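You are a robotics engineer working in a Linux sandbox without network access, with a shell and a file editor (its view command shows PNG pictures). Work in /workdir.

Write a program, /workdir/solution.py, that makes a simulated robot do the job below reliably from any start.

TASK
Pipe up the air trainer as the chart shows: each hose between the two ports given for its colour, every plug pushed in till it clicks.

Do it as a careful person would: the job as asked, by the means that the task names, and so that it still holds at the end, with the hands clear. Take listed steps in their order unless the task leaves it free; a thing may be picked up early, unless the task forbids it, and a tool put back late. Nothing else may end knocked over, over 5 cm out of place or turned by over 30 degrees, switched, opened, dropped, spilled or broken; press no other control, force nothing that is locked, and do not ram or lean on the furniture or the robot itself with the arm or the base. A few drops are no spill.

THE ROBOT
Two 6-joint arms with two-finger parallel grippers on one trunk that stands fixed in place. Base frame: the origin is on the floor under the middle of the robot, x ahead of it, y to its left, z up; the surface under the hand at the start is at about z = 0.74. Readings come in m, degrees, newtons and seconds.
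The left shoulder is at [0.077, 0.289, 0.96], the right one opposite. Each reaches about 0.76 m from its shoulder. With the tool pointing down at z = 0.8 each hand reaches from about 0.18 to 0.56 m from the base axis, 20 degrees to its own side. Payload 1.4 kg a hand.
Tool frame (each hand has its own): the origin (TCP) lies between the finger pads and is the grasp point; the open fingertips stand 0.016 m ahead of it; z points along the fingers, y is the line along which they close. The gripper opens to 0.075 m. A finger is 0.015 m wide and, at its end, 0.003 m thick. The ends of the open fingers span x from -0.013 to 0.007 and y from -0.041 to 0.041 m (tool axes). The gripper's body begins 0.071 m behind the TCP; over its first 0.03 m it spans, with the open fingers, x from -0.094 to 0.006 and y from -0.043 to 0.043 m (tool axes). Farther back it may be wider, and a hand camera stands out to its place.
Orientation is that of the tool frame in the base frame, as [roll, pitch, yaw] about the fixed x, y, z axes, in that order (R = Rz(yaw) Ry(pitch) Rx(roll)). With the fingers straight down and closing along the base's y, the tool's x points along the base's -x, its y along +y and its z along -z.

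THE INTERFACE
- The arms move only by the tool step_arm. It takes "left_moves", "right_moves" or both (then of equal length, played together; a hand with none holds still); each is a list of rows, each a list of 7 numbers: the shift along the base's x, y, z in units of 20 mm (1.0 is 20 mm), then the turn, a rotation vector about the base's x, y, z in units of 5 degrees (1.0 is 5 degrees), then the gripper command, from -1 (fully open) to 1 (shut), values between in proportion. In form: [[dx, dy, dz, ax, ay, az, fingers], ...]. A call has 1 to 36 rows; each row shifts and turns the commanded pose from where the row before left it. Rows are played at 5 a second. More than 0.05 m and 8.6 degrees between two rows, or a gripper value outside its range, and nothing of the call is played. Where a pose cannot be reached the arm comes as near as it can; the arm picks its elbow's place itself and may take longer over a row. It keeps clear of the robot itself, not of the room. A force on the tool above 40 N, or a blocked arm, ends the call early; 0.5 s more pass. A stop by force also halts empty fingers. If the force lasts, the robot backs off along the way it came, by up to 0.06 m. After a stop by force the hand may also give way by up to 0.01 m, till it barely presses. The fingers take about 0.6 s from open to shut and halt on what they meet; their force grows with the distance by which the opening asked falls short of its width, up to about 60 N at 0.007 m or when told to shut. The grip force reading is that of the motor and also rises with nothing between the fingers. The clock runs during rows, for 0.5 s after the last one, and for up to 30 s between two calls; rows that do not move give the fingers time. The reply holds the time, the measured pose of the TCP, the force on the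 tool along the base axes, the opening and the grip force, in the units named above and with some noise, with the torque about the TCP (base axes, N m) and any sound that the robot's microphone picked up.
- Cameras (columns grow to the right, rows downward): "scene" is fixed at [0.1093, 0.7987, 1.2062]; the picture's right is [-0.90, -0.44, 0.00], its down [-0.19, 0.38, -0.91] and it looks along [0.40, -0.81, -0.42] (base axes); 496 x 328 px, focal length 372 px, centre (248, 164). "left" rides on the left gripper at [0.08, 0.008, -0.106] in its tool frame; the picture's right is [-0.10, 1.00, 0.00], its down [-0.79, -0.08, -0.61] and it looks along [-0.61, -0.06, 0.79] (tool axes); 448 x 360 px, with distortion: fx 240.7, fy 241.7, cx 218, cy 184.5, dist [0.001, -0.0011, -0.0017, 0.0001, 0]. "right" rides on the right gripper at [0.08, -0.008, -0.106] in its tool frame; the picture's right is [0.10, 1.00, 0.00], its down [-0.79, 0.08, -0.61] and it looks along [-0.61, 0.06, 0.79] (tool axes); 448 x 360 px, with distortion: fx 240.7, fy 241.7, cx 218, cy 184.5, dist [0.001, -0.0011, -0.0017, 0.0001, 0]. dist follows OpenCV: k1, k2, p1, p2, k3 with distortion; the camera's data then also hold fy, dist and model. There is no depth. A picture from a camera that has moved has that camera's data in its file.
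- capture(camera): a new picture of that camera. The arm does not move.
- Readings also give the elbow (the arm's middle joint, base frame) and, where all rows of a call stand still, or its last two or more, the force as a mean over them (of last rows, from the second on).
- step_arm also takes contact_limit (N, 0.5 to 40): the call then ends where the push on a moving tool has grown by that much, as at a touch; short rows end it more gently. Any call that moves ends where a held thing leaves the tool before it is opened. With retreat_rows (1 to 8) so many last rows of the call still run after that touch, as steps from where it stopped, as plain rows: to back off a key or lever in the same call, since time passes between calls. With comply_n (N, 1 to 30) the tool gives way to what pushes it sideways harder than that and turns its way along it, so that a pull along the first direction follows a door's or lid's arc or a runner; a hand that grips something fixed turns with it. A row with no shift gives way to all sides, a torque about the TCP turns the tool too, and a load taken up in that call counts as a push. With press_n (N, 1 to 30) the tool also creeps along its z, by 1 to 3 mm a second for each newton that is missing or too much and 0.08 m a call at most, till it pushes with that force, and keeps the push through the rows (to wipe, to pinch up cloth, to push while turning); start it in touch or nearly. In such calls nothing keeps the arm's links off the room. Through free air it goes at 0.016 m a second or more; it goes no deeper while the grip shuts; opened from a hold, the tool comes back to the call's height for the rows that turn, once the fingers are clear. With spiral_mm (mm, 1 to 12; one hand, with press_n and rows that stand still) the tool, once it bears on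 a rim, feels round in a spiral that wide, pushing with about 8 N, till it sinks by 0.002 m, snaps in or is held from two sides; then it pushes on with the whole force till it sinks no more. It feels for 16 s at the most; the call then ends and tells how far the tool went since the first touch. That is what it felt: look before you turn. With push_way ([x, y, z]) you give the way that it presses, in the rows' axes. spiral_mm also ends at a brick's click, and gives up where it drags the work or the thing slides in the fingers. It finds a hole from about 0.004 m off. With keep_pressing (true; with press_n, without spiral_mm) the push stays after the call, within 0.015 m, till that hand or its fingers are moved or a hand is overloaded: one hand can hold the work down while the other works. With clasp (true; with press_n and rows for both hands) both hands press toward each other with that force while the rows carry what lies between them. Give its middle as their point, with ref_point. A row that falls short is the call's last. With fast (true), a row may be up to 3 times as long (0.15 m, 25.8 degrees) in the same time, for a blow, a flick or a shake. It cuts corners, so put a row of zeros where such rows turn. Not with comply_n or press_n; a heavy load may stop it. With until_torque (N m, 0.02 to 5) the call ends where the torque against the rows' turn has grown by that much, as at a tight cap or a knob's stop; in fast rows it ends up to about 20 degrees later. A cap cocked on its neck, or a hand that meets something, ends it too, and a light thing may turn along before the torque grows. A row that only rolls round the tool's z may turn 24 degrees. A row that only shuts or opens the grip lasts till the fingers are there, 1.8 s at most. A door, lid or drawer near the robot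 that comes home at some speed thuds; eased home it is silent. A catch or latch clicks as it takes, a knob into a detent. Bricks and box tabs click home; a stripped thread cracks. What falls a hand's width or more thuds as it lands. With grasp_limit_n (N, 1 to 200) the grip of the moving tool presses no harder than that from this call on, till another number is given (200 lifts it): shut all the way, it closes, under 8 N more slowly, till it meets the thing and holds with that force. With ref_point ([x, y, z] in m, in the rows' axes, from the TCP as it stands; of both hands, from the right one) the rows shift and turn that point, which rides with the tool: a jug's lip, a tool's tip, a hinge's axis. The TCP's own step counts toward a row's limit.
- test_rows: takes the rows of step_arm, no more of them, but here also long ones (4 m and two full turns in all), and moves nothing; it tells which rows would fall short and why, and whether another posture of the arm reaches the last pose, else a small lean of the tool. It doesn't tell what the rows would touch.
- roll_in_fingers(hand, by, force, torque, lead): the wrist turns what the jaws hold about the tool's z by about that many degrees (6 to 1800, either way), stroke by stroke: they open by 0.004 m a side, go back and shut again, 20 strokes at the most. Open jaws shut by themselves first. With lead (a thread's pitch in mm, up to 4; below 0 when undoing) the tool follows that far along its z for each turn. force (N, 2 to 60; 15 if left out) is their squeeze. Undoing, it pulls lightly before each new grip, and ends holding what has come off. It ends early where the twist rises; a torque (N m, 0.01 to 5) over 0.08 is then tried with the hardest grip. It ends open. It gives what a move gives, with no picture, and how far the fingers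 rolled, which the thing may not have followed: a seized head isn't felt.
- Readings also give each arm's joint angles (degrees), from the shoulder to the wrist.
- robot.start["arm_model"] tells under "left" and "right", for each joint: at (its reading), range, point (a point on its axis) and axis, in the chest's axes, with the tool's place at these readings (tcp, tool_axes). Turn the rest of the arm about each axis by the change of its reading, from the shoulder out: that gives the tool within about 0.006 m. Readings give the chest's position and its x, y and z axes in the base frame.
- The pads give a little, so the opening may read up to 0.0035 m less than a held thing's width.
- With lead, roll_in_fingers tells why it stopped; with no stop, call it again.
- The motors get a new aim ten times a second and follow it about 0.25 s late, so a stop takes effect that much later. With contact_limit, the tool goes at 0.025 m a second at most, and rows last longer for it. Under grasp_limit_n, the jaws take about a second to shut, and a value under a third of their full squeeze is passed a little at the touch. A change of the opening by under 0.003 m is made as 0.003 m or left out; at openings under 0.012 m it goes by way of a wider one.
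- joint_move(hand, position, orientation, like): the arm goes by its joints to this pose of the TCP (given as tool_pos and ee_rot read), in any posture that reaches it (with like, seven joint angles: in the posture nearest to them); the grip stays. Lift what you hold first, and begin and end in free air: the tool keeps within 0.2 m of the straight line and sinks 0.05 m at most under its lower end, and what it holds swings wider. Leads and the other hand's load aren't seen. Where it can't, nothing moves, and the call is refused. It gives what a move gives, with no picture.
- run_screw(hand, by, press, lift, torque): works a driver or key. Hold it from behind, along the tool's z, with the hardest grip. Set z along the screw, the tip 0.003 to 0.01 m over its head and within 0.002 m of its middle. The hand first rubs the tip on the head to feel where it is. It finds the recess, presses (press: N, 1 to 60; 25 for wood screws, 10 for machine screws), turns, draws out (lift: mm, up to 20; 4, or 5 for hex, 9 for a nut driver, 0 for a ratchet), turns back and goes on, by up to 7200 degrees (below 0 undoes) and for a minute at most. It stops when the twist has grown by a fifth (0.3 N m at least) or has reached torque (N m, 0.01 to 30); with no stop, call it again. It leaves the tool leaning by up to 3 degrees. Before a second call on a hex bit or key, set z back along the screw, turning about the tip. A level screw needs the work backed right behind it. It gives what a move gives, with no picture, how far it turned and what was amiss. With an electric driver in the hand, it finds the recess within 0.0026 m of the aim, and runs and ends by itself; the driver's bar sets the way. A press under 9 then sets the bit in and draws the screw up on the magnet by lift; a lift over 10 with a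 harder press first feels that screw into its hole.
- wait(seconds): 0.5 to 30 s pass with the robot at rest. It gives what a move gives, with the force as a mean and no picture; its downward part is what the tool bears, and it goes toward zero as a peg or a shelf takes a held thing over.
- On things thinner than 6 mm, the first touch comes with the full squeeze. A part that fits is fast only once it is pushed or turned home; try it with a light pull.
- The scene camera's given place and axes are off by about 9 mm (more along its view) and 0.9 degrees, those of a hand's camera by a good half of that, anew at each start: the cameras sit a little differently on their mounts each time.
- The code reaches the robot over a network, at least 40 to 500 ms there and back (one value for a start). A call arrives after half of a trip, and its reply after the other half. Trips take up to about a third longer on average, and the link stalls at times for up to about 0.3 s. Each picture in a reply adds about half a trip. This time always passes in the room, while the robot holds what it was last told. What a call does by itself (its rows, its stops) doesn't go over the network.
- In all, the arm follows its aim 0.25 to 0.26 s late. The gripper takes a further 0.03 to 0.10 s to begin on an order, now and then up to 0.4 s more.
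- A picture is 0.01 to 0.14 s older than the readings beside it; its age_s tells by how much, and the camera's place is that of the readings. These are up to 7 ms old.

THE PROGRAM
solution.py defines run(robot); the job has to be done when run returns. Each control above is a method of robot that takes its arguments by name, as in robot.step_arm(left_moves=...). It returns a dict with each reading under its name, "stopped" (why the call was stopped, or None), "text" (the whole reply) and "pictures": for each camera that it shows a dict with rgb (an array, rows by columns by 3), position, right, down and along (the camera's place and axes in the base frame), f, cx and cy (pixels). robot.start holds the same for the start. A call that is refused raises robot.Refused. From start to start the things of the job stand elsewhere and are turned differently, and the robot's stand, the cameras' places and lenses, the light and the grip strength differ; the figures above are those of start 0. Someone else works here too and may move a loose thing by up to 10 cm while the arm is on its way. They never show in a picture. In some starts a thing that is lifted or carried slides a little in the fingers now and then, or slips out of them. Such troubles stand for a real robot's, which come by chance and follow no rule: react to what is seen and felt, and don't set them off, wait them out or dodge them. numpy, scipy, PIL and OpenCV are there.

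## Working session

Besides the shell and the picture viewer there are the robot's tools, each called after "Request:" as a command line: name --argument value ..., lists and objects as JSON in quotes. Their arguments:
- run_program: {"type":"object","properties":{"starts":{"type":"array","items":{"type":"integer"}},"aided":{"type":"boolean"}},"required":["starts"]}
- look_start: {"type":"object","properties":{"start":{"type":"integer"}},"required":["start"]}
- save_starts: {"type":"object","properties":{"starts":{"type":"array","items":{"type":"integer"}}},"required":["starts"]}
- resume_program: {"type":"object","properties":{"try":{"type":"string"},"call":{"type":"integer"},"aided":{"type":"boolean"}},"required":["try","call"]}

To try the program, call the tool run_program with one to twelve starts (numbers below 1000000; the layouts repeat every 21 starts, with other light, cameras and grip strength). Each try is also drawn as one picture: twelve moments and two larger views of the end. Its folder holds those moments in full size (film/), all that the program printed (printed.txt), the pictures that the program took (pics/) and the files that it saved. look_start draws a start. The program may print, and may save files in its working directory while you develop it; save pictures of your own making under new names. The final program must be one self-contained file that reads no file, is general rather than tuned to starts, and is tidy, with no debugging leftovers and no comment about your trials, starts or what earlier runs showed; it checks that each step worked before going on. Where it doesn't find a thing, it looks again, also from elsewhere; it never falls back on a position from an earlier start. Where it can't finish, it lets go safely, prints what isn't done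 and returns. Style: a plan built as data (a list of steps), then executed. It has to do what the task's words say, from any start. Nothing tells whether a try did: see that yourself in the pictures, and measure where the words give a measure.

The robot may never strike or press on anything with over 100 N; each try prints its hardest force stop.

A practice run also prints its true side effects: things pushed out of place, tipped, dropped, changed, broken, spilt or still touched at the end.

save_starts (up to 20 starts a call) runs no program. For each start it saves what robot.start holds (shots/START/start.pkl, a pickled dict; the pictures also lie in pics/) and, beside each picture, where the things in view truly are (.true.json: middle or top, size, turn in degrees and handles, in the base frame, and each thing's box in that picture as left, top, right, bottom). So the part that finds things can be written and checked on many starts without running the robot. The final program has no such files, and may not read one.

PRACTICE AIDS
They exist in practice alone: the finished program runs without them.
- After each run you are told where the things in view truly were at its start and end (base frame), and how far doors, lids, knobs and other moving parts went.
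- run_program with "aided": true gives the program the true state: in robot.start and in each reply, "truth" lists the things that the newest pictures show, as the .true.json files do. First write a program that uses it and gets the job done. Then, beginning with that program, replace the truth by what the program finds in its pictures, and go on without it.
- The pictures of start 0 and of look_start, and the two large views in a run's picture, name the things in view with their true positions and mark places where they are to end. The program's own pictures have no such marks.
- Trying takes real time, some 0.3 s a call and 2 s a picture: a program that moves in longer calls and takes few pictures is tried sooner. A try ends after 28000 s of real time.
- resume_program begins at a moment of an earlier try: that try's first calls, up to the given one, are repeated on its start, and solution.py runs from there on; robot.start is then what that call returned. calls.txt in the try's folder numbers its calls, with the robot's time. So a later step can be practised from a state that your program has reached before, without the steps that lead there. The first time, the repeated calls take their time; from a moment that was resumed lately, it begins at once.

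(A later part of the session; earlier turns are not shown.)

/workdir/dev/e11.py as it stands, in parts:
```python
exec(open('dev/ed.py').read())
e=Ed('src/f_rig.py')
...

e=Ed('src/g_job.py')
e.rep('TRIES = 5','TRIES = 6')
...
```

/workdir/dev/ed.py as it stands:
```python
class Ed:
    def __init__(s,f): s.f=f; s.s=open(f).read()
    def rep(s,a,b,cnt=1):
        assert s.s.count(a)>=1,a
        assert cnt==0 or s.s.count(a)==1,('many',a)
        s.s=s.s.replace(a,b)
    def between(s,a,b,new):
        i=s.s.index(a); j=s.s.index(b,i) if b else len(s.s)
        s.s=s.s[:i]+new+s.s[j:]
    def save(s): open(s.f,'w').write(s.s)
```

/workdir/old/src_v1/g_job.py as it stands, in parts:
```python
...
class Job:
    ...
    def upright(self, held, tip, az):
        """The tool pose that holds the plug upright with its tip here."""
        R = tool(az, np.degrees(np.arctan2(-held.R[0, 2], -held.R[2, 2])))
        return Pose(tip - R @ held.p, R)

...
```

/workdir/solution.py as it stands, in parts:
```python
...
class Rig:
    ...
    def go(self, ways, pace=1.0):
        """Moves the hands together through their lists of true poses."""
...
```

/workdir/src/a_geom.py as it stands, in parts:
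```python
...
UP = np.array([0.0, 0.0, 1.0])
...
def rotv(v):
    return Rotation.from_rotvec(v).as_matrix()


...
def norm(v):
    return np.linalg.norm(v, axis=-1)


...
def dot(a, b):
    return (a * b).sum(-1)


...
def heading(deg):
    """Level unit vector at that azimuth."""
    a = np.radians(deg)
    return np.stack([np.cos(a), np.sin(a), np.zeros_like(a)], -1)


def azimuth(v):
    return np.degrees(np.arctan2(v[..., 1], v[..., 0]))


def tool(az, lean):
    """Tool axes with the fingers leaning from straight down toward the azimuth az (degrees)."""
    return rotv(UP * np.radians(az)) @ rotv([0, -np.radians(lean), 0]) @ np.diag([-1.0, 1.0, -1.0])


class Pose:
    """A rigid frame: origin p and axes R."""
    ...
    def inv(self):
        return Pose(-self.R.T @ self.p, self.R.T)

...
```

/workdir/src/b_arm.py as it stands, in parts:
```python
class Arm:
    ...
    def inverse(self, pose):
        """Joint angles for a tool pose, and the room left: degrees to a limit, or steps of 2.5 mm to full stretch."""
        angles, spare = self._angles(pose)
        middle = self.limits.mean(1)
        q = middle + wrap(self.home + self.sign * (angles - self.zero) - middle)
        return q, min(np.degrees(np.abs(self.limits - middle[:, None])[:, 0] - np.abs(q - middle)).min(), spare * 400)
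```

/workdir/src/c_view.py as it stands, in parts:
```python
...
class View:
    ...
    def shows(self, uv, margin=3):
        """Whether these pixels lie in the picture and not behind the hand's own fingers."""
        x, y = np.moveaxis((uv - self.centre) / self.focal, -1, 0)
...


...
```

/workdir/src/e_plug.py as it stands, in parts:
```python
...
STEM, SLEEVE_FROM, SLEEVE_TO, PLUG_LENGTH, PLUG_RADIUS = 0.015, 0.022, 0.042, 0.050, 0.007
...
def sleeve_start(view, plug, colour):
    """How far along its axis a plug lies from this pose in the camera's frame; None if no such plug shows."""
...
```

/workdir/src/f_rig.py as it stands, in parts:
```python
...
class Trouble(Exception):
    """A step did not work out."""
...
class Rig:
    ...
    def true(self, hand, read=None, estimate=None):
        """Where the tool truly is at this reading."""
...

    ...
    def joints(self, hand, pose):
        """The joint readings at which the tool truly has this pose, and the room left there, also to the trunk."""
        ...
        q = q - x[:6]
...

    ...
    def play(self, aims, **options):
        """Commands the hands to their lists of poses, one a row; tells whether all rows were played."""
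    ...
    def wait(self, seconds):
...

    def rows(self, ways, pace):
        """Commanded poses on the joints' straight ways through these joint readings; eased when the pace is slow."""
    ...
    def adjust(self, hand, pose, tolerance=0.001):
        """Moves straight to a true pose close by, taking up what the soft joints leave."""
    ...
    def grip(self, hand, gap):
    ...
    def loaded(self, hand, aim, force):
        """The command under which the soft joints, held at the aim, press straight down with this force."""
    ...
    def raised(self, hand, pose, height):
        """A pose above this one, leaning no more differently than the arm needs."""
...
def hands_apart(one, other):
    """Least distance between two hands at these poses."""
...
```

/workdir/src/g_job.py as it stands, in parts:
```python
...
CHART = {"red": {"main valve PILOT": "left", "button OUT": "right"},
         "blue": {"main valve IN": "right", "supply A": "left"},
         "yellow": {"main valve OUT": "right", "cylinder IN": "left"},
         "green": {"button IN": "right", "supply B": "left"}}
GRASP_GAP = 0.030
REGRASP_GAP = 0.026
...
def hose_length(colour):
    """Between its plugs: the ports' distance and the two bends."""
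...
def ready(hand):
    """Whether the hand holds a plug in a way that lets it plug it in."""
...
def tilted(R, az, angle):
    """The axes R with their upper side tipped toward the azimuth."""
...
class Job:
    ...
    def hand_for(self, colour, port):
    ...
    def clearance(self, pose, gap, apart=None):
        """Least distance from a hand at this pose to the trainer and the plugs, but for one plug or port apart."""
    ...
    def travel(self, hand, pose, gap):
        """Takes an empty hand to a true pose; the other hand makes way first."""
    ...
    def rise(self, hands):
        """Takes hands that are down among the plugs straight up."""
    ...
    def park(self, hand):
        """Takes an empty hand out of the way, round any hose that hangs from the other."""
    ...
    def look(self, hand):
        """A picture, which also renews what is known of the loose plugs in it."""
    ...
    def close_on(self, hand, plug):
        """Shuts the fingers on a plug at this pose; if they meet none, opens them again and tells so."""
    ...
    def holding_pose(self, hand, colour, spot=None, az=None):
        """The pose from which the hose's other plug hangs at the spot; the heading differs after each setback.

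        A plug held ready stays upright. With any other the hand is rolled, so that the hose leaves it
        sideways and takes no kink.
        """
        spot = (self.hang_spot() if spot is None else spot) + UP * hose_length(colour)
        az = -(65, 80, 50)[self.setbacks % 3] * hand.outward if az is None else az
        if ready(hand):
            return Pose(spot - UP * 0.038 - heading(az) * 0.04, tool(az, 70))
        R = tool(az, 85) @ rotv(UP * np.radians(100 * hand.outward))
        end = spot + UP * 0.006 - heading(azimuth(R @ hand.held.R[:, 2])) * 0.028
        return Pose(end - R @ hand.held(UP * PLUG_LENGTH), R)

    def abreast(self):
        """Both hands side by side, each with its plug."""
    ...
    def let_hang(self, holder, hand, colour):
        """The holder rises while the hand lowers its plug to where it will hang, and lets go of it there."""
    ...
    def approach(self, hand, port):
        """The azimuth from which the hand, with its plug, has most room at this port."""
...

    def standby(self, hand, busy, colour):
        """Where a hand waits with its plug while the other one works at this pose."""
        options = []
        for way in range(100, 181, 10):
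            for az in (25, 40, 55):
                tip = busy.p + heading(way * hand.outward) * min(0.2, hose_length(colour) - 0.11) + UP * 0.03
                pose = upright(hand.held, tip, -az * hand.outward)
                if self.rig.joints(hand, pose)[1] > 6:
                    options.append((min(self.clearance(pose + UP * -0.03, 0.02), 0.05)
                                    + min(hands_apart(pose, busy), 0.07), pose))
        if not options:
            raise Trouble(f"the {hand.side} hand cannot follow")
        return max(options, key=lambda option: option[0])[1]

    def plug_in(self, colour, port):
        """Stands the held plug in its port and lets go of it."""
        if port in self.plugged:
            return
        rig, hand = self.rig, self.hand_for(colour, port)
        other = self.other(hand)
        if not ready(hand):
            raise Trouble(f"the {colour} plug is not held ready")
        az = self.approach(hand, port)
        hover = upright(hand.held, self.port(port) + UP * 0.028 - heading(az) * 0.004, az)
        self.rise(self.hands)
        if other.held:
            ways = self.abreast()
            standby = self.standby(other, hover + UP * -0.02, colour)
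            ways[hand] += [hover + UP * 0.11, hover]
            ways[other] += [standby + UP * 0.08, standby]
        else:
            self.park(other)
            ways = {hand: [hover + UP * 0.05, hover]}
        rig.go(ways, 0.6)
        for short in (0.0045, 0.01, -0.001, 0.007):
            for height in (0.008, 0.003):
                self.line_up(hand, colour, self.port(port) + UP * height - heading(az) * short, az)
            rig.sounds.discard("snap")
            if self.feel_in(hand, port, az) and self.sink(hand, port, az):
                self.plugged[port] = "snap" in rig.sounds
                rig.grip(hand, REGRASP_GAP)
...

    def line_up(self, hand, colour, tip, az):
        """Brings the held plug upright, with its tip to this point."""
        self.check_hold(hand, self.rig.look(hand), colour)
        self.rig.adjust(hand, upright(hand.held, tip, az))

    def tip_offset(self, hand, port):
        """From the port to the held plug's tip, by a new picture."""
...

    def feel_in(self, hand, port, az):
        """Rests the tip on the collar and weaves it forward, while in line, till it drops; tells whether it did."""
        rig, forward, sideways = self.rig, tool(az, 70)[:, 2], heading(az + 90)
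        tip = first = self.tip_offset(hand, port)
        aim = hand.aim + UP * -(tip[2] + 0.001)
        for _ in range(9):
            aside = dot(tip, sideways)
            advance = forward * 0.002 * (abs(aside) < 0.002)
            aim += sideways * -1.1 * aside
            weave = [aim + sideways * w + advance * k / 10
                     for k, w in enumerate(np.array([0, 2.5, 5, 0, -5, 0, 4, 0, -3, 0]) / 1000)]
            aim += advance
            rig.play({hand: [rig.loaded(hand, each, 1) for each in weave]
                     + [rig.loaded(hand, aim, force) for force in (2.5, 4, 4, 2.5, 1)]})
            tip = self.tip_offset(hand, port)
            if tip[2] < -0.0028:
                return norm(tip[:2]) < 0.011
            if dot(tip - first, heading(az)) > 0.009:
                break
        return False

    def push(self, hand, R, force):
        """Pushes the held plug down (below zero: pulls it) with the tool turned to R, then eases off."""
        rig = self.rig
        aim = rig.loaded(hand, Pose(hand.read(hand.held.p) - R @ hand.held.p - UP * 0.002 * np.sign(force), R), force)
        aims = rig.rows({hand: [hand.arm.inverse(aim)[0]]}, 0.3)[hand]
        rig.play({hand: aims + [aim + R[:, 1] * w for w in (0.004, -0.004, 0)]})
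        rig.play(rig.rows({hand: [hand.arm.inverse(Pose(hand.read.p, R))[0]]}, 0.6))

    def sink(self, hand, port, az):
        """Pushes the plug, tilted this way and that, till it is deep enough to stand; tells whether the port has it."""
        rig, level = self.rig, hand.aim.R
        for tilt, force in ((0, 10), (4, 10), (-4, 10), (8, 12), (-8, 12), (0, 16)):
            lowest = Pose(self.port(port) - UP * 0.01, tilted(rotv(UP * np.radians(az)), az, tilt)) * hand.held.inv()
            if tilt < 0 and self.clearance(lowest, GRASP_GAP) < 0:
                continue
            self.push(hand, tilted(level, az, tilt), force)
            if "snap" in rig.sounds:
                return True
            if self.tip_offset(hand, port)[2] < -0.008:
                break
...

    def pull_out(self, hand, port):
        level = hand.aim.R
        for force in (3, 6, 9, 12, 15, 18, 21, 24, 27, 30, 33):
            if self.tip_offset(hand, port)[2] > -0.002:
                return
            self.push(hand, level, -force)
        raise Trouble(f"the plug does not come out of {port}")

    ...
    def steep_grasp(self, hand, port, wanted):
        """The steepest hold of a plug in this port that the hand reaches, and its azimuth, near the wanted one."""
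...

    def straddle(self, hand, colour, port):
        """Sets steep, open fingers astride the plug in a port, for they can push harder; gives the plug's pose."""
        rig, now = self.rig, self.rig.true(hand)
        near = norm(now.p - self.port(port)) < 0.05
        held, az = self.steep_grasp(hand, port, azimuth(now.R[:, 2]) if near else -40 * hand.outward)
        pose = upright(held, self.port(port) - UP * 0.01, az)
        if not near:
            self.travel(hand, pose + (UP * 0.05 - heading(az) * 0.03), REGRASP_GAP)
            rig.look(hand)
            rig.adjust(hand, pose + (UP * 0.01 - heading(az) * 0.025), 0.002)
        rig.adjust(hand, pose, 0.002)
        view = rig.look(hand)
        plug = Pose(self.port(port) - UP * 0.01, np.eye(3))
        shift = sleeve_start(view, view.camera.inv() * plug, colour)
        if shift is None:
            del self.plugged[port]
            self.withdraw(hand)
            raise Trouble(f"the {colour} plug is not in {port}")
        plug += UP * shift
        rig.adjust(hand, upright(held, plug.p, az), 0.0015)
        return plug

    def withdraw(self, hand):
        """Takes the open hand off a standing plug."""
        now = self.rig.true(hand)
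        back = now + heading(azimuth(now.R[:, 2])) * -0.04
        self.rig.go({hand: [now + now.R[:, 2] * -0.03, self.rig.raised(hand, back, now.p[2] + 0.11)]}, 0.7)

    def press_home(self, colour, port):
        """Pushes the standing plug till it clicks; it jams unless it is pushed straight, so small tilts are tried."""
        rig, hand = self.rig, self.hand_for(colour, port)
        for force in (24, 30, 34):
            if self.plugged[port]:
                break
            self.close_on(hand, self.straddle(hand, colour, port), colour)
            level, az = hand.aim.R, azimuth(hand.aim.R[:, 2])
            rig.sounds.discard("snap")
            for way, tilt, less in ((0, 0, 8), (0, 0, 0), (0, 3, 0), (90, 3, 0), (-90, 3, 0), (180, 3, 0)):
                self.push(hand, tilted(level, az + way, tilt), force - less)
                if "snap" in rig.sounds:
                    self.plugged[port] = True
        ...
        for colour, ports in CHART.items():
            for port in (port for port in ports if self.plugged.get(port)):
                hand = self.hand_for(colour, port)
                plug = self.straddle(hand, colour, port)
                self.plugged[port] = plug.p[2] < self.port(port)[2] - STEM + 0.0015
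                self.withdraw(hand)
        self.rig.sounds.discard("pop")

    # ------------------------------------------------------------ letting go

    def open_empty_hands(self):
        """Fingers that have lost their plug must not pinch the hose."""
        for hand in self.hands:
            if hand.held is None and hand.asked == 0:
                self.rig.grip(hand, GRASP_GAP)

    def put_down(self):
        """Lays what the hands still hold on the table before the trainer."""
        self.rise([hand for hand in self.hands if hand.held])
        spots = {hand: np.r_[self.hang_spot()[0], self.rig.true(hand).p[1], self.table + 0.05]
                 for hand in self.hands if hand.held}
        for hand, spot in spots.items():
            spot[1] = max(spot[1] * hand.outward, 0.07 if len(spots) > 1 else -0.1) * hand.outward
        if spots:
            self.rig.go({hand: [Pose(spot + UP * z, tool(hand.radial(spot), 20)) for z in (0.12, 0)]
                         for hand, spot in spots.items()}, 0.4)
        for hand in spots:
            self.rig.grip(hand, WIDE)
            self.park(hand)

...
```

```bash
cd /workdir && cat > dev/e12.py <<'E'
exec(open('dev/ed.py').read())
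e=Ed('src/g_job.py')
e.rep('(65, 80, 50)','(65, 86, 50)')
e.between('    def standby(','    def line_up(','''    def standby(self, hand, busy, colour):
        """Where a hand waits with its plug while the other one works at this pose; the hose stays slack."""
        options, centre = [], busy.p + heading(azimuth(busy.R[:, 2])) * 0.03 + UP * 0.03
        for way in range(100, 181, 10):
            for az in (25, 40, 55):
                tip = centre + heading(way * hand.outward) * min(0.2, hose_length(colour) - 0.12)
                pose = upright(hand.held, tip, -az * hand.outward)
                if self.rig.joints(hand, pose)[1] > 6:
                    options.append((min(self.clearance(pose + UP * -0.03, 0.02), 0.05)
                                    + min(hands_apart(pose, busy), 0.07), pose))
        if not options:
            raise Trouble(f"the {hand.side} hand cannot follow")
        return max(options, key=lambda option: option[0])[1]

    def plug_in(self, colour, port):
        """Stands the held plug in its port and lets go of it."""
        if port in self.plugged:
            return
        rig, hand = self.rig, self.hand_for(colour, port)
        other = self.other(hand)
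        if not ready(hand):
            raise Trouble(f"the {colour} plug is not held ready")
        az = self.approach(hand, port)
        hover = upright(hand.held, self.port(port) + UP * 0.028 - heading(az) * 0.004, az)
        self.rise(self.hands)
        if other.held:
            ways = self.abreast()
            standby = self.standby(other, hover + UP * -0.02, colour)
            ways[hand] += [hover + UP * 0.11, hover]
            ways[other] += [standby + UP * 0.08, standby]
        else:
            self.park(other)
            ways = {hand: [hover + UP * 0.05, hover]}
        rig.go(ways, 0.6)
        for short in (0.0045, 0, 0.008, 0.002):
            for height in (0.008, 0.003):
                self.line_up(hand, colour, self.port(port) + UP * height - heading(az) * short, az)
            rig.sounds.discard("snap")
            if self.feel_in(hand, port, az) and self.sink(hand, port, az):
                self.plugged[port] = "snap" in rig.sounds
                self.release(hand)
                return
            self.pull_out(hand, port)
            tip = rig.true(hand)(hand.held.p)
            rig.go({hand: [upright(hand.held, np.r_[tip[:2], self.port(port)[2] + 0.02], az)]}, 0.4)
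        # The plug may sit askew in the fingers by now, so it is let go of and taken anew.
        self.rise(self.hands)
        if other.held:
            self.let_hang(other, hand, colour)
        else:
            self.put_down()
        raise Trouble(f"the {colour} plug did not go into {port}")

''')
e.between('    def feel_in(','    def pull_out(','''    def feel_in(self, hand, port, az):
        """Rests the tip on the collar and weaves it forward, while in line, till it catches; tells whether it did."""
        rig, forward, sideways = self.rig, tool(az, 70)[:, 2], heading(az + 90)
        tip = first = self.tip_offset(hand, port)
        aim = hand.aim + UP * -(tip[2] + 0.001)
        for _ in range(9):
            aside = dot(tip, sideways)
            advance = forward * 0.002 * (abs(aside) < 0.002)
            aim += sideways * -1.1 * aside
            weave = [aim + sideways * w + advance * k / 10
                     for k, w in enumerate(np.array([0, 2.5, 5, 0, -5, 0, 4, 0, -3, 0]) / 1000)]
            aim += advance
            rig.play({hand: [rig.loaded(hand, each, 1) for each in weave]
                     + [rig.loaded(hand, aim, force) for force in (2.5, 4, 4, 2.5, 1)]})
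            before, tip = tip, self.tip_offset(hand, port)
            if tip[2] < -0.0028:
                return abs(dot(tip, sideways)) < 0.0025 and abs(dot(tip, heading(az))) < 0.008
            if before is not first and abs(aside) < 0.0012 and norm((tip - before)[:2]) < 0.0004:
                return True
            if dot(tip - first, heading(az)) > 0.009:
                break
        return False

    def push(self, hand, R, force):
        """Pushes the held plug down (below zero: pulls it) with the tool turned to R, then eases off."""
        rig = self.rig
        aim = rig.loaded(hand, Pose(hand.read(hand.held.p) - R @ hand.held.p - UP * 0.002 * np.sign(force), R), force)
        aims = rig.rows({hand: [hand.arm.inverse(aim)[0]]}, 0.3)[hand]
        if rig.play({hand: aims + [aim + R[:, 1] * w for w in (0.004, -0.004, 0)]}):
            rig.play(rig.rows({hand: [hand.arm.inverse(Pose(hand.read.p, R))[0]]}, 0.6))

    def sink(self, hand, port, az):
        """Pushes the plug, tilted this way and that, till it is deep enough to stand; tells whether the port has it."""
        rig, level, first = self.rig, hand.aim.R, self.tip_offset(hand, port)
        for tilt, force in ((0, 10), (4, 10), (-4, 10), (8, 12), (-8, 12), (0, 16)):
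            lowest = Pose(self.port(port) - UP * 0.01, tilted(rotv(UP * np.radians(az)), az, tilt)) * hand.held.inv()
            if tilt < 0 and self.clearance(lowest, GRASP_GAP) < 0:
                continue
            self.push(hand, tilted(level, az, tilt), force)
            if "snap" in rig.sounds:
                return True
            tip = self.tip_offset(hand, port)
            if norm((tip - first)[:2]) > 0.004:
                return False
            if tip[2] < -0.008 or hand.astray:
                break
        if tip[2] > -0.005:
            return False
        aim, tips = hand.aim, []
        for shift in (0.01, -0.01):
            rig.play({hand: [aim + heading(az + 90) * shift] * 2})
            tips.append(self.tip_offset(hand, port))
        rig.play({hand: [aim]})
        return norm(tips[0] - tips[1]) < 0.0045 and tips[1][2] < -0.005

''')
e.between('    def straddle(','    # ------------------------------------------------------------ letting go','''    def straddle(self, hand, colour, port):
        """Sets steep, open fingers astride the plug in a port; gives the plug's pose, or None if none shows."""
        rig, now = self.rig, self.rig.true(hand)
        near = norm(now.p - self.port(port)) < 0.05
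        held, az = self.steep_grasp(hand, port, azimuth(now.R[:, 2]) if near else -40 * hand.outward)
        pose = upright(held, self.port(port) - UP * 0.01, az)
        if not near:
            self.travel(hand, pose + (UP * 0.05 - heading(az) * 0.03), REGRASP_GAP)
            rig.look(hand)
            rig.adjust(hand, pose + (UP * 0.01 - heading(az) * 0.025), 0.002)
        rig.adjust(hand, pose, 0.002)
        view = rig.look(hand)
        plug = Pose(self.port(port) - UP * 0.01, np.eye(3))
        shift = sleeve_start(view, view.camera.inv() * plug, colour)
        if shift is None:
            return None
        plug += UP * np.clip(shift, -0.006, 0.004)
        rig.adjust(hand, upright(held, plug.p, az), 0.0015)
        return plug

    def seize(self, hand, colour, port):
        """Takes the plug in a port with steep fingers, for they can push harder; gives the plug's pose."""
        for _ in range(2):
            plug = self.straddle(hand, colour, port)
            if plug and self.close_on(hand, plug):
                return plug
            self.withdraw(hand)
        del self.plugged[port]
        raise Trouble(f"the {colour} plug is not in {port}")

    def release(self, hand):
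        """Lets go of a plug in its port; a hand that was stopped also backs off, to regain its bearings."""
        self.rig.grip(hand, REGRASP_GAP)
        if hand.astray:
            self.withdraw(hand)

    def withdraw(self, hand):
        """Takes the open hand off a standing plug, if it is at one."""
        now = self.rig.true(hand)
        if now.p[2] < self.table + 0.125:
            back = now + heading(azimuth(now.R[:, 2])) * -0.04
            self.rig.go({hand: [now + now.R[:, 2] * -0.03, self.rig.raised(hand, back, now.p[2] + 0.11)]}, 0.7)

    def press_home(self, colour, port):
        """Pushes the standing plug till it clicks; it jams unless it is pushed straight, so small tilts are tried."""
        rig, hand = self.rig, self.hand_for(colour, port)
        for force in (24, 30, 34):
            if self.plugged[port]:
                break
            self.seize(hand, colour, port)
            level, az = hand.aim.R, azimuth(hand.aim.R[:, 2])
            rig.sounds.discard("snap")
            for way, tilt, less in ((0, 0, 8), (0, 0, 0), (0, 3, 0), (90, 3, 0), (-90, 3, 0), (180, 3, 0)):
                self.push(hand, tilted(level, az + way, tilt), force - less)
                self.plugged[port] = "snap" in rig.sounds
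                if self.plugged[port] or hand.astray:
                    break
            self.release(hand)
        self.withdraw(hand)
        if not self.plugged[port]:
            raise Trouble(f"the {colour} plug did not click in {port}")

    def unplug(self, colour, port):
        hand = self.hand_for(colour, port)
        self.seize(hand, colour, port)
        self.pull_out(hand, port)
        del self.plugged[port]
        self.rig.wait(1)
        self.rig.sounds.discard("pop")

    def inspect(self):
        """After a pop, looks at every plug to see which one has come loose."""
        if "pop" not in self.rig.sounds:
            return
        for colour, ports in CHART.items():
            for port in (port for port in ports if self.plugged.get(port)):
                hand = self.hand_for(colour, port)
                self.plugged[port] = self.seize(hand, colour, port).p[2] < self.port(port)[2] - STEM + 0.0015
                self.release(hand)
                self.withdraw(hand)
        self.rig.sounds.discard("pop")

''')
e.rep('''        self.rise([hand for hand in self.hands if hand.held])
        spots =''','''        for hand in self.hands:
            if self.other(hand).held and not hand.held:
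                self.park(hand)
        self.rise([hand for hand in self.hands if hand.held])
        spots =''')
e.save()
E
python3 dev/e12.py; python3 dev/t_plan.py | head -20; cat dev/sinks.py; python3 dev/sinks.py 022 026 | cut -c1-200 | head -70
```

```text
y0 -0.05
   main valve PILOT  |a54 az -48 free 14 steep a38 az-48 apart 96 clear 63 |a62 az -52 free -0 steep a38 az-44 apart 117 clear 51 |a66 az -52 free -3 steep a38 az-44 apart 125 clear 56
   button OUT        |a54 az 40 free 14 steep a22 az40 |a62 az 40 free 16 steep a22 az40 |a66 az 40 free 17 steep a22 az40
   main valve IN     |a54 az 60 free 14 steep a26 az44 apart 164 clear 68 |a62 az 68 free 15 steep a26 az44 apart 188 clear 64 |a66 az 68 free 14 steep a26 az44 apart 195 clear 56
   supply A          |a54 az -40 free 14 steep a22 az-40 |a62 az -40 free 16 steep a22 az-40 |a66 az -40 free 17 steep a22 az-40
   main valve OUT    |a54 az 60 free 14 steep a22 az44 apart 94 clear 44 |a62 az 64 free 15 steep a26 az64 apart 112 clear 44 |a66 az 68 free 14 steep a22 az44 apart 120 clear 44
   cylinder IN       |a54 az -36 free 14 steep a34 az-36 |a62 az -36 free 16 steep a34 az-36 |a66 az -36 free 17 steep a34 az-36
   button IN         |a54 az 40 free 14 steep a22 az40 apart 74 clear 74 |a62 az 40 free 16 steep a22 az40 apart 82 clear 73 |a66 az 40 free 17 steep a22 az40 apart 89 clear 73
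   supply B          |a54 az -40 free 14 steep a22 az-40 |a62 az -40 free 16 steep a22 az-40 |a66 az -40 free 17 steep a22 az-40
[(42, -56), (22, 40), (26, 8), (22, -40), (22, 40), (34, -40), (22, 40), (22, -40)]
y0 0.1
   main valve PILOT  |a54 az -48 free 14 steep a26 az-48 apart 96 clear 63 |a62 az -52 free -0 steep a26 az-52 apart 117 clear 51 |a66 az -52 free -3 steep a26 az-52 apart 125 clear 56
   button OUT        |a54 az 40 free 14 steep a30 az40 |a62 az 40 free 16 steep a30 az40 |a66 az 40 free 17 steep a30 az40
   main valve IN     |a54 az 60 free 14 steep a46 az60 apart 164 clear 68 |a62 az 68 free 15 steep a46 az60 apart 188 clear 64 |a66 az 68 free 14 steep a46 az60 apart 195 clear 56
   supply A          |a54 az -40 free 14 steep a22 az-40 |a62 az -40 free 16 steep a22 az-40 |a66 az -40 free 17 steep a22 az-40
   main valve OUT    |a54 az 60 free 14 steep a38 az52 apart 94 clear 44 |a62 az 64 free 15 steep a38 az56 apart 112 clear 44 |a66 az 68 free 14 steep a38 az52 apart 120 clear 44
   cylinder IN       |a54 az -36 free 14 steep a22 az-36 |a62 az -36 free 16 steep a22 az-36 |a66 az -36 free 17 steep a22 az-36
   button IN         |a54 az 40 free 14 steep a46 az40 apart 74 clear 74 |a62 az 40 free 16 steep a46 az40 apart 82 clear 73 |a66 az 40 free 17 steep a46 az40 apart 89 clear 73
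   supply B          |a54 az -40 free 14 steep a22 az-40 |a62 az -40 free 16 steep a22 az-40 |a66 az -40 free 17 steep a22 az-40
[(26, -48), (30, 40), (46, 8), (22, -40), (38, 40), (22, -40), (46, 40), (22, -40)]
import sys,glob,re,numpy as np
P={"supply A": (45, 170), "supply B": (-45, 170), "button IN": (-55, 85), "button OUT": (-55, -5),"cylinder IN": (-55, -85), "main valve PILOT": (50, 20), "main valve IN": (50, -35),"main valve OUT": (50, -90)}
for f in sorted(sum((glob.glob('/workdir/runs/%s*/trace.txt'%a) for a in sys.argv[1:]),[])):
    run=f.split('/')[-2]; seq=[]
    for l in open(f):
        m=re.search(r'< approach \[(\w+) (.*?)\] = (\S+)',l)
        if m: side,port,az=m.group(1),m.group(2),np.radians(float(m.group(3))); fw=np.array([np.cos(az),np.sin(az)]); sw=np.array([-fw[1],fw[0]])
        m=re.search(r'< tip_offset .*? = (\[.*?\])',l)
        if m and re.search(side[0].upper()+r'\((\S+) (\S+) (\S+)',l):
            t=np.array(eval(m.group(1))); T=np.array([[float(x) for x in g] for g in re.findall(r'<(\S+) (\S+) (\S+) t',l)])
            if not len(T): continue
            ports=np.array([[530+P[port][0],y+P[port][1]] for y in (-50,0,50,100)])
            b=np.array([float(x) for x in re.search(side[0].upper()+r'\((\S+) (\S+) (\S+)',l).groups()])
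            k=np.linalg.norm(T-b,axis=1).argmin(); tr=T[k]; d=tr[:2]-ports; d=d[np.linalg.norm(d,axis=1).argmin()]
            tilt=(re.findall(r'<\S+ \S+ \S+ t(\d+)',l)+['0'])[k]
            seq.append('%4.1f,%4.1f,%4.1f(%2.0f,%2.0f,%2.0f t%s)'%(t[:2]@fw,t[:2]@sw,t[2],d@fw,d@sw,tr[2]-827,tilt))
        if '< feel_in' in l: seq=seq[-1:]
        if '< sink' in l: print(run,'%4s %s %-6s %s'%(l.split()[0],side[0],port[-6:],'T' if 'True' in l else 'F'),' '.join(seq))
022_start1181   92 l  PILOT T  1.0, 0.3,-3.8( 0, 0,-4 t1)  1.0, 0.3,-7.9( 0, 0,-8 t1)  0.5, 0.3,-8.9( 1, 0,-9 t3)  0.5, 0.2,-9.0( 1, 0,-9 t3)  0.6, 0.6,-9.0( 1,-1,-9 t3)
022_start1181  129 r on OUT T -1.5,-0.3,-2.8( 0, 0,-3 t1) -1.4,-0.4,-8.4( 0, 0,-8 t1) -1.3,-0.3,-8.5(-1, 1,-8 t2) -1.4,-0.3,-8.6(-1,-1,-8 t2)
022_start1181  228 r lve IN T -0.5,-0.3,-4.1( 0, 0,-4 t0) -0.4,-0.3,-9.3( 0, 0,-10 t1) -0.3,-0.3,-9.5( 0, 0,-10 t1) -0.5,-0.3,-9.6(-0,-1,-10 t3)
022_start1181  273 l pply A T -0.8, 0.3,-3.5( 1,-1,-4 t2) -0.9, 0.3,-5.8( 1,-1,-6 t1) -1.0, 0.3,-6.0( 1,-0,-7 t4) -0.6, 0.4,-8.7(-1, 0,-9 t4) -0.6, 0.4,-8.7(-1, 0,-9 t3) -0.5, 0.6,-8.6(-1,-1,-9 t4)
022_start1181  356 r ve OUT T -1.3,-0.4,-4.5(-1,-1,-4 t1) -1.5,-0.6,-9.5(-1,-1,-10 t2) -0.6,-0.5,-9.8(-1, 1,-10 t2) -1.4,-0.4,-9.7(-0,-1,-10 t3)
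022_start1181  399 l der IN T  0.5, 0.2,-5.2( 0, 0,-5 t0)  0.2, 0.2,-7.7( 0, 0,-7 t1)  0.1, 0.3,-8.4( 1,-0,-8 t3) -0.0, 0.2,-8.3( 1, 1,-8 t3) -0.2, 0.2,-8.1( 1,-1,-8 t4)
022_start1181  487 r ton IN T -1.5,-0.3,-2.8( 0, 0,-3 t1) -1.4,-0.3,-8.6( 0, 0,-9 t1) -1.4,-0.3,-8.7(-0, 1,-9 t2) -1.4,-0.3,-8.9( 0, 0,-9 t1)
022_start1181  527 l pply B T  0.7, 0.2,-4.3(-1,-1,-4 t2)  0.8, 0.3,-8.1(-1,-1,-8 t2)  0.7, 0.2,-8.0(-1, 1,-8 t2)  0.7, 0.4,-7.9(-1,-1,-8 t3)
022_start1287   98 l  PILOT T -0.4, 0.7,-3.0( 1,-1,-4 t2)  0.2, 0.6,-8.4( 1,-1,-9 t2)  0.2, 0.6,-8.4( 1, 1,-9 t2)  0.0, 0.5,-8.6( 1,-1,-9 t2)
022_start1287  136 r on OUT T -1.3,-0.5,-2.9( 0, 0,-3 t1) -1.1,-0.4,-5.5( 0, 0,-5 t1) -1.4,-0.5,-7.0( 1, 0,-7 t3) -0.4,-0.5,-9.0(-1,-0,-9 t3) -0.2,-0.4,-9.0(-1, 1,-9 t4) -0.2,-0.4,-8.9(-1,-0,-9 t4)
022_start1287  246 r lve IN T -0.8,-0.5,-4.0(-0, 1,-4 t2) -1.4,-0.6,-9.1( 0, 0,-9 t1) -1.4,-0.7,-9.0(-0, 1,-9 t3) -1.3,-0.5,-9.1( 0,-1,-9 t2)
022_start1287  313 l pply A T -3.2, 0.5,-2.9(-1, 0,-3 t2) -3.2, 0.5,-6.0(-1, 0,-6 t3) -3.2, 0.5,-7.6( 1, 1,-8 t2) -1.3, 0.5,-9.0(-1, 0,-9 t3) -1.0, 0.4,-9.1(-1, 0,-9 t3) -1.0, 0.6,-9.0(-1,-1,-9 t4)
022_start1287  416 r ve OUT T -2.0,-0.3,-2.9(-1, 1,-3 t2) -2.1,-0.4,-6.9( 0, 0,-7 t1) -2.2,-0.4,-8.3( 1, 1,-8 t2) -2.2,-0.6,-8.4( 1, 1,-8 t2) -2.2,-0.4,-8.4( 1,-1,-8 t2)
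022_start1287  458 l der IN T  1.3, 0.3,-3.2( 0, 0,-4 t0)  1.1, 0.3,-7.7( 0, 0,-8 t1)  0.3, 0.4,-8.6( 1,-0,-9 t4)  0.3, 0.3,-8.6( 1,-0,-9 t3)  0.2, 0.4,-8.6( 1,-0,-9 t3)
022_start1287  556 r ton IN T -3.6,-0.2,-2.8( 0, 0,-3 t0) -3.8,-0.3,-3.9(-1,-1,-4 t1) -3.9,-0.4,-3.8( 1,-1,-4 t3) -3.6,-0.4,-5.9(-2,-1,-6 t6) -4.4,-0.5,-5.3( 2,-1,-6 t6) -0.5,-0.4,-9.2(-1,-0,-9 t4) -0
022_start1287  613 l pply B F -8.6,-3.7,-8.8(-12,-4,-9 t3) -9.4,-4.1,-9.3(-13,-5,-10 t1) -10.0, 3.1,-9.3(-14, 3,-10 t1) -8.8,-10.2,-9.4(-13,-11,-10 t1)
022_start1287  654 l pply B T  4.8, 0.4,-3.3( 1,-1,-4 t2)  4.7, 0.5,-7.3( 1,-1,-8 t1)  3.9, 0.5,-8.1( 1,-0,-8 t3)  3.8, 0.3,-8.0( 1, 1,-8 t4)  3.7, 0.7,-8.1( 1,-1,-8 t4)
022_start326  104 l  PILOT T  1.5, 0.6,-3.2( 1,-1,-4 t2)  1.2, 0.7,-8.1( 1,-1,-9 t1)  1.1, 0.8,-8.0( 1, 1,-9 t2)  0.7, 0.7,-7.9( 1,-1,-9 t2)
022_start326  146 r on OUT T -0.1,-0.4,-3.6( 0, 0,-4 t0) -0.1,-0.4,-5.2( 0, 0,-5 t0) -0.2,-0.4,-5.3( 1, 0,-5 t4)  0.2,-0.3,-9.1(-1,-0,-9 t3)  0.3,-0.5,-9.1(-1,-0,-9 t4)  0.4,-0.2,-9.1(-1,-0,-9 t4)
022_start326  249 r lve IN T -1.2,-0.3,-3.3( 0, 0,-3 t1) -1.0,-0.3,-6.8( 0, 0,-7 t0) -1.3,-0.4,-7.6( 1,-0,-8 t4) -0.2,-0.4,-9.3(-1, 0,-9 t4)  0.2,-0.6,-9.3(-1, 0,-9 t3)  0.2,-0.3,-9.2(-1,-1,-9 t3)
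022_start326  284 l pply A T -1.6, 0.4,-3.9( 1, 1,-4 t2) -1.7, 0.4,-8.5( 0, 0,-9 t1) -1.5, 0.4,-8.5( 1, 1,-9 t2) -1.8, 0.4,-8.4( 1,-1,-9 t2)
022_start326  389 r ve OUT T -0.3,-0.2,-4.4( 0, 1,-4 t3) -0.3,-0.4,-8.7( 1, 1,-9 t1) -0.2,-0.5,-8.7( 0, 1,-9 t3) -0.6,-0.4,-8.5( 1,-1,-9 t1)
022_start326  425 l der IN T  2.9, 0.3,-3.2( 1, 1,-3 t2)  2.7, 0.2,-8.5( 1, 1,-9 t2)  2.9,-0.0,-8.6( 1, 1,-9 t3)  2.6, 0.3,-8.5( 1,-1,-9 t2)
022_start326  506 r ton IN T -2.9,-0.4,-3.2(-1,-1,-3 t1) -3.0,-0.5,-9.1( 0, 0,-9 t1) -2.7,-0.3,-9.2(-1, 1,-9 t1) -2.8,-0.4,-9.7(-1,-1,-9 t2)
022_start326  545 l pply B T -1.8, 0.4,-3.0(-1, 0,-3 t3) -2.2, 0.5,-4.2(-1, 0,-4 t4) -1.9, 0.5,-6.0( 0, 0,-6 t1) -0.9, 0.6,-6.0(-2,-1,-6 t6) -2.9, 0.4,-8.4( 1, 1,-9 t3) -3.0, 0.3,-8.4( 1, 1,-9 t4) -3.
022_start541  104 l  PILOT T -0.6, 0.2,-3.0(-1,-1,-3 t2) -0.7, 0.4,-8.1(-1,-1,-8 t2) -0.2, 0.2,-8.3( 0, 0,-8 t1) -0.7, 0.6,-8.1(-1,-1,-8 t3)
022_start541  140 r on OUT T  1.9,-0.4,-3.3( 0, 0,-3 t1)  2.0,-0.5,-8.8( 0, 0,-9 t1)  2.0,-0.5,-8.9(-1, 1,-9 t2)  1.9,-0.3,-9.0(-1,-1,-9 t2)
022_start541  279 r ve OUT T -0.9,-0.5,-3.8( 0, 0,-4 t0) -0.8,-0.6,-9.1( 0, 0,-9 t1) -0.7,-0.7,-9.2(-1, 1,-9 t3) -0.9,-0.5,-9.2(-1,-1,-9 t2)
022_start541  322 l der IN T -0.2, 0.1,-3.8(-1,-1,-4 t2)  0.0, 0.1,-5.3(-1, 0,-5 t4) -0.3, 0.0,-5.1( 1,-1,-5 t2)  1.8, 0.1,-7.9(-1, 0,-8 t4) -1.5, 0.2,-8.2( 1,-0,-8 t3) -1.4, 0.1,-8.2( 1,-0,-8 t2) -1.
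022_start541  401 r ton IN T -3.6,-0.2,-4.3( 0, 0,-4 t1) -3.4,-0.3,-8.6(-1,-0,-8 t2) -3.5,-0.2,-8.6(-1, 1,-8 t3) -3.2,-0.3,-8.8(-1,-1,-8 t3)
022_start541  449 l pply B T  3.4, 0.1,-3.9( 1,-0,-5 t3)  3.2, 0.2,-7.5( 1,-1,-8 t2)  2.1, 0.2,-7.9( 1,-1,-8 t3)  3.0, 0.5,-8.3(-1,-1,-9 t3)  3.2, 0.2,-8.3(-1, 0,-9 t3)  3.3, 0.8,-8.2(-1,-1,-9 t3)
022_start541  545 r lve IN T -0.5,-0.1,-3.2( 0, 0,-3 t0) -0.3,-0.1,-7.7( 0, 0,-8 t0) -1.5,-0.3,-7.8( 1, 0,-8 t3) -4.3,-0.2,-7.6( 1, 0,-8 t3) -1.1,-0.2,-10.4(-1,-0,-10 t3) -1.5,-0.3,-10.3(-1, 1,-10 t3)
022_start541  585 l pply A T -4.2, 0.2,-3.6( 0, 0,-4 t1) -3.8, 0.6,-7.5( 0,-1,-8 t2) -4.7, 0.4,-7.0( 1,-1,-8 t4) -3.3, 0.7,-8.2(-1,-0,-9 t4) -3.8, 0.6,-8.0(-1,-0,-8 t4) -3.4, 1.3,-8.0(-1,-0,-8 t4)
022_start753  101 l  PILOT T  1.5, 0.3,-3.1( 0, 0,-3 t0)  1.2, 0.3,-5.4( 0,-1,-6 t2)  0.8, 0.2,-8.0( 1, 0,-8 t3)  0.6, 0.3,-8.0( 1, 0,-8 t4)  0.7, 0.4,-8.1( 1,-1,-8 t3)
022_start753  136 r on OUT T -0.1,-0.3,-2.9( 0, 0,-3 t1) -0.1,-0.3,-7.7( 0, 0,-8 t1) -0.5,-0.3,-9.2( 1, 0,-9 t3) -0.6,-0.4,-9.2( 1, 1,-9 t3) -0.6,-0.3,-9.2( 1,-1,-9 t3)
022_start753  247 r lve IN T  1.7,-0.2,-3.6( 2, 1,-4 t4)  1.8,-0.3,-7.5( 1,-0,-8 t4) -0.5,-0.3,-7.7( 1,-0,-8 t4)  0.5,-0.3,-9.4(-1, 0,-10 t3)  0.8,-0.6,-9.2(-1, 0,-10 t3)  0.9,-0.3,-9.3(-1,-1,-10 t3)
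022_start753  286 l pply A T  0.6, 0.4,-3.7( 1,-0,-5 t4)  0.3, 0.5,-6.5( 1,-0,-8 t4) -1.8, 0.4,-6.5( 1,-0,-8 t4) -1.2, 0.5,-8.4(-1, 0,-9 t4) -1.1, 0.4,-8.5(-1, 0,-9 t3) -0.6, 0.4,-8.8(-1,-1,-9 t4)
022_start753  393 r ve OUT T -3.1,-0.5,-3.3(-1, 1,-4 t1) -3.1,-0.5,-8.1( 0, 0,-9 t0) -3.0,-0.6,-8.2(-1, 1,-9 t2) -3.2,-0.7,-8.2(-0,-1,-9 t2)
022_start753  427 l der IN T -0.6, 0.4,-3.0( 0, 0,-3 t1) -0.4, 0.4,-8.7( 0, 0,-9 t1) -0.4, 0.4,-8.7( 0, 0,-9 t1) -0.6, 0.5,-8.8(-0,-1,-9 t2)
022_start753  522 r ton IN T -1.3,-0.2,-4.4( 0, 0,-4 t0) -1.2,-0.2,-9.6( 0, 0,-9 t1) -1.1,-0.2,-9.8( 0, 0,-9 t1) -1.1,-0.0,-10.1( 1,-1,-10 t2)
022_start753  559 l pply B T -1.2, 0.3,-3.7( 0, 0,-3 t1) -1.2, 0.4,-6.7(-1,-1,-7 t1) -1.2, 0.5,-8.9( 1,-0,-9 t2) -1.2, 0.3,-9.0( 1, 1,-9 t3) -1.2, 0.5,-8.8( 1,-1,-9 t3)
022_start860   87 l  PILOT T -1.1, 0.2,-3.7( 0, 0,-4 t1) -1.0, 0.2,-8.7( 0, 0,-9 t1) -1.1, 0.2,-8.7( 1, 1,-9 t1) -1.1, 0.3,-8.8( 1,-1,-9 t2)
022_start860  131 r on OUT T -1.9,-0.5,-3.1(-1, 1,-3 t2) -1.7,-0.5,-6.9(-1,-0,-7 t3) -1.7,-0.5,-9.1( 0, 0,-9 t1) -1.9,-0.5,-9.1( 1, 1,-9 t2) -1.9,-0.5,-9.1( 1,-1,-9 t2)
022_start860  259 r lve IN T -0.6,-0.4,-3.5(-1, 1,-4 t1) -0.6,-0.4,-9.5( 0, 0,-10 t0) -0.3,-0.4,-9.6(-1, 1,-10 t2) -0.3,-0.4,-9.6( 1,-1,-10 t2)
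022_start860  304 l pply A T -4.3, 0.3,-3.6( 0, 0,-4 t1) -3.9, 0.3,-7.6( 0, 0,-8 t0) -4.5, 0.2,-7.3( 1,-0,-8 t3) -3.1, 0.3,-8.9(-1, 0,-9 t3) -3.2, 0.3,-8.7(-1, 0,-9 t4) -3.2, 0.3,-8.7(-1, 0,-9 t4)
022_start860  400 r ve OUT T -0.8,-0.5,-3.5( 0, 0,-4 t1) -1.6,-0.7,-8.7( 0, 0,-9 t0) -1.4,-0.8,-8.8(-1, 1,-9 t2) -1.4,-0.7,-8.8(-0,-1,-9 t2)
022_start860  436 l der IN T -0.3, 0.3,-2.9( 0, 0,-3 t0) -0.2, 0.2,-6.0( 1, 1,-6 t1) -1.0, 0.3,-7.8( 1,-0,-8 t4) -0.1, 0.2,-9.5(-1, 0,-9 t3)  0.2, 0.1,-9.5(-1, 0,-9 t3) -0.2, 0.3,-9.3(-1,-1,-9 t3)
022_start860  519 r ton IN T -1.0,-0.4,-4.3( 0, 0,-4 t0) -1.0,-0.4,-9.1( 0, 0,-9 t1) -0.9,-0.3,-9.1( 0, 0,-9 t1) -1.0,-0.4,-9.4(-1,-1,-9 t1)
022_start860  555 l pply B T -1.5, 0.3,-3.5( 0, 0,-4 t1) -1.5, 0.3,-8.3( 0, 0,-9 t0) -1.4, 0.3,-8.4(-1, 1,-9 t2) -1.3, 0.3,-8.6( 0, 0,-9 t1)
022_start968   85 l  PILOT T  0.3, 0.2,-3.9(-1,-1,-4 t1)  0.3, 0.2,-9.3( 0, 0,-9 t1)  0.3, 0.2,-9.3( 0, 0,-9 t1)  0.0, 0.4,-9.2( 1,-1,-9 t2)
022_start968  118 r on OUT T  0.1,-0.2,-4.1( 0, 0,-4 t1)  0.2,-0.3,-8.9( 0, 0,-9 t1)  0.2,-0.3,-9.1(-1, 1,-9 t2)  0.1,-0.2,-9.1(-1,-1,-9 t1)
022_start968  211 r lve IN T  0.6,-0.1,-3.0(-0, 1,-3 t3)  0.9,-0.1,-8.8( 0, 0,-9 t1)  1.0,-0.1,-8.9(-0, 1,-9 t2)  0.9, 0.2,-8.9(-1,-1,-9 t3)
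022_start968  249 l pply A T -1.6, 0.2,-3.2(-1,-1,-3 t2) -1.7, 0.4,-8.2( 0, 0,-9 t1) -1.7, 0.4,-8.3( 0, 0,-9 t1) -1.7, 0.4,-8.4(-0,-1,-9 t2)
022_start968  333 r ve OUT T -3.4,-0.3,-3.7( 0, 0,-4 t2) -3.5,-0.4,-8.7( 0, 0,-9 t1) -3.5,-0.4,-8.8( 0, 0,-9 t1) -3.5,-0.2,-8.9(-0,-1,-9 t3)
022_start968  374 l der IN T -1.5, 0.2,-3.5( 0, 0,-3 t0) -1.2, 0.3,-9.0( 0, 0,-9 t1) -1.1, 0.3,-9.1( 0, 0,-9 t0) -1.1, 0.3,-9.3( 1,-1,-9 t2)
022_start968  463 r ton IN T -0.8,-0.1,-3.9( 0, 0,-4 t1) -0.8,-0.1,-9.2( 0, 0,-9 t1) -0.8,-0.2,-9.3( 1, 1,-9 t2) -0.3, 0.1,-9.4( 1,-1,-10 t2)
022_start968  500 l pply B T -3.5, 0.2,-3.4(-1,-1,-3 t2) -3.5, 0.3,-8.9(-1,-1,-9 t2) -3.4, 0.4,-9.0(-1, 1,-9 t2) -3.4, 0.4,-9.1(-1,-1,-9 t3)
026_start1075   95 l  PILOT T  0.7, 0.6,-3.5( 1,-1,-4 t2)  0.7, 0.6,-4.6( 1,-1,-5 t2) -0.4, 0.6,-8.1( 1, 0,-8 t4) -0.3, 0.5,-8.1( 1, 0,-8 t4) -0.3, 0.7,-8.1( 1,-1,-8 t3)
026_start1075  142 r on OUT T  0.8,-0.7,-3.2( 1, 0,-4 t3)  1.0,-0.8,-7.4( 1, 0,-8 t3) -0.8,-0.9,-7.7( 1, 0,-8 t3)  0.1,-0.8,-9.8(-1, 1,-10 t3)  0.1,-0.8,-9.7(-1, 1,-10 t3)  0.1,-0.6,-9.8(-1,-1,-10 t3)
026_start1075  265 r lve IN T  1.8,-0.7,-3.1( 1, 1,-4 t3)  2.2,-0.8,-7.8( 1, 0,-9 t2)  0.5,-1.0,-8.0( 1, 0,-9 t3)  0.5,-1.1,-8.0( 1, 0,-9 t4)  0.8,-0.6,-8.2( 1,-1,-9 t4)
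026_start1075  346 l pply A T -0.4, 0.6,-3.7( 0, 0,-4 t0) -0.5, 0.6,-4.6(-1, 0,-5 t3) -0.9, 0.6,-7.2( 0, 0,-8 t1)  1.1, 0.9,-6.9(-2,-1,-7 t5) -2.3, 0.4,-8.0( 1,-0,-9 t3) -2.5, 0.5,-7.9( 1, 1,-9 t3) -2
026_start1075  434 r ve OUT T -0.3,-0.9,-3.9( 1, 1,-4 t2) -0.2,-1.2,-12.7( 0, 0,-13 t1) -0.1,-1.4,-12.8(-1, 1,-13 t2) -0.0,-0.9,-13.2( 0, 0,-14 t2)
026_start1075  462 l der IN F  1.1, 0.5,-3.0( 0, 0,-3 t0) -0.8, 0.1,-0.3(-3, 0, 0 t3) -19.9, 2.4,-8.6(-18, 1,-9 t4) -20.8, 9.4,-10.1(-19, 9,-10 t5) -21.3,-10.7,-7.5(-20,-11,-7 t5)
026_start1075  515 l der IN T  1.0, 0.6,-4.6( 0, 0,-5 t0)  0.9, 0.4,-5.6(-1, 0,-6 t4) -0.5, 0.5,-6.0(-1, 0,-6 t2)  0.6, 0.3,-5.2(-4,-0,-6 t9) -1.1, 0.7,-10.2( 1,-1,-10 t2) -1.2, 0.6,-10.2( 1, 1,-10 t2
026_start1075  605 r ton IN T -2.6,-0.7,-3.9( 0, 0,-4 t1) -0.9,-0.7,-12.7(-1, 1,-13 t2) -0.6,-0.7,-13.5(-1, 1,-14 t2) -0.4,-0.5,-14.7(-1,-1,-15 t2)
026_start1075  634 l pply B T  0.5, 0.5,-3.2(-1,-1,-3 t2)  0.4, 0.6,-4.8(-1, 0,-5 t3)  0.4, 0.6,-8.6( 0, 0,-8 t1)  0.3, 0.5,-8.4( 0, 1,-8 t3)  0.2, 0.6,-7.9( 0, 0,-8 t1)
026_start113  112 l  PILOT T  3.7, 0.9,-3.7( 1,-1,-4 t2)  3.3, 1.0,-7.2( 1, 0,-8 t3)  2.0, 1.1,-7.8( 1, 0,-8 t3) -0.4, 0.8,-8.2( 1, 0,-8 t3) -0.3, 0.7,-8.3( 1, 1,-9 t3) -0.7, 0.8,-8.2( 1,-1,-9 t3)
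026_start113  157 r on OUT T  1.9,-0.3,-3.2( 0, 0,-3 t1)  2.1,-0.5,-7.3( 0, 0,-7 t0)  1.3,-0.5,-8.8( 1, 0,-8 t3)  1.3,-0.5,-8.8( 1, 0,-8 t4)  1.3,-0.3,-8.9( 1,-1,-8 t4)
026_start113  267 r lve IN T  2.8,-0.4,-3.4( 0, 1,-4 t3)  3.3,-0.5,-8.5( 1, 0,-9 t2)  3.5,-0.7,-8.5( 0, 1,-9 t3)  3.4,-0.6,-8.5( 0, 0,-9 t1)
026_start113  309 l pply A T  1.1, 0.8,-3.5( 1,-1,-4 t1)  0.8, 0.8,-8.4( 0, 0,-9 t0)  1.1, 0.8,-8.6( 0, 1,-9 t2)  0.7, 0.9,-8.6( 1,-1,-9 t2)Exception ignored on flushing sys.stdout:
BrokenPipeError: [Errno 32] Broken pipe
```

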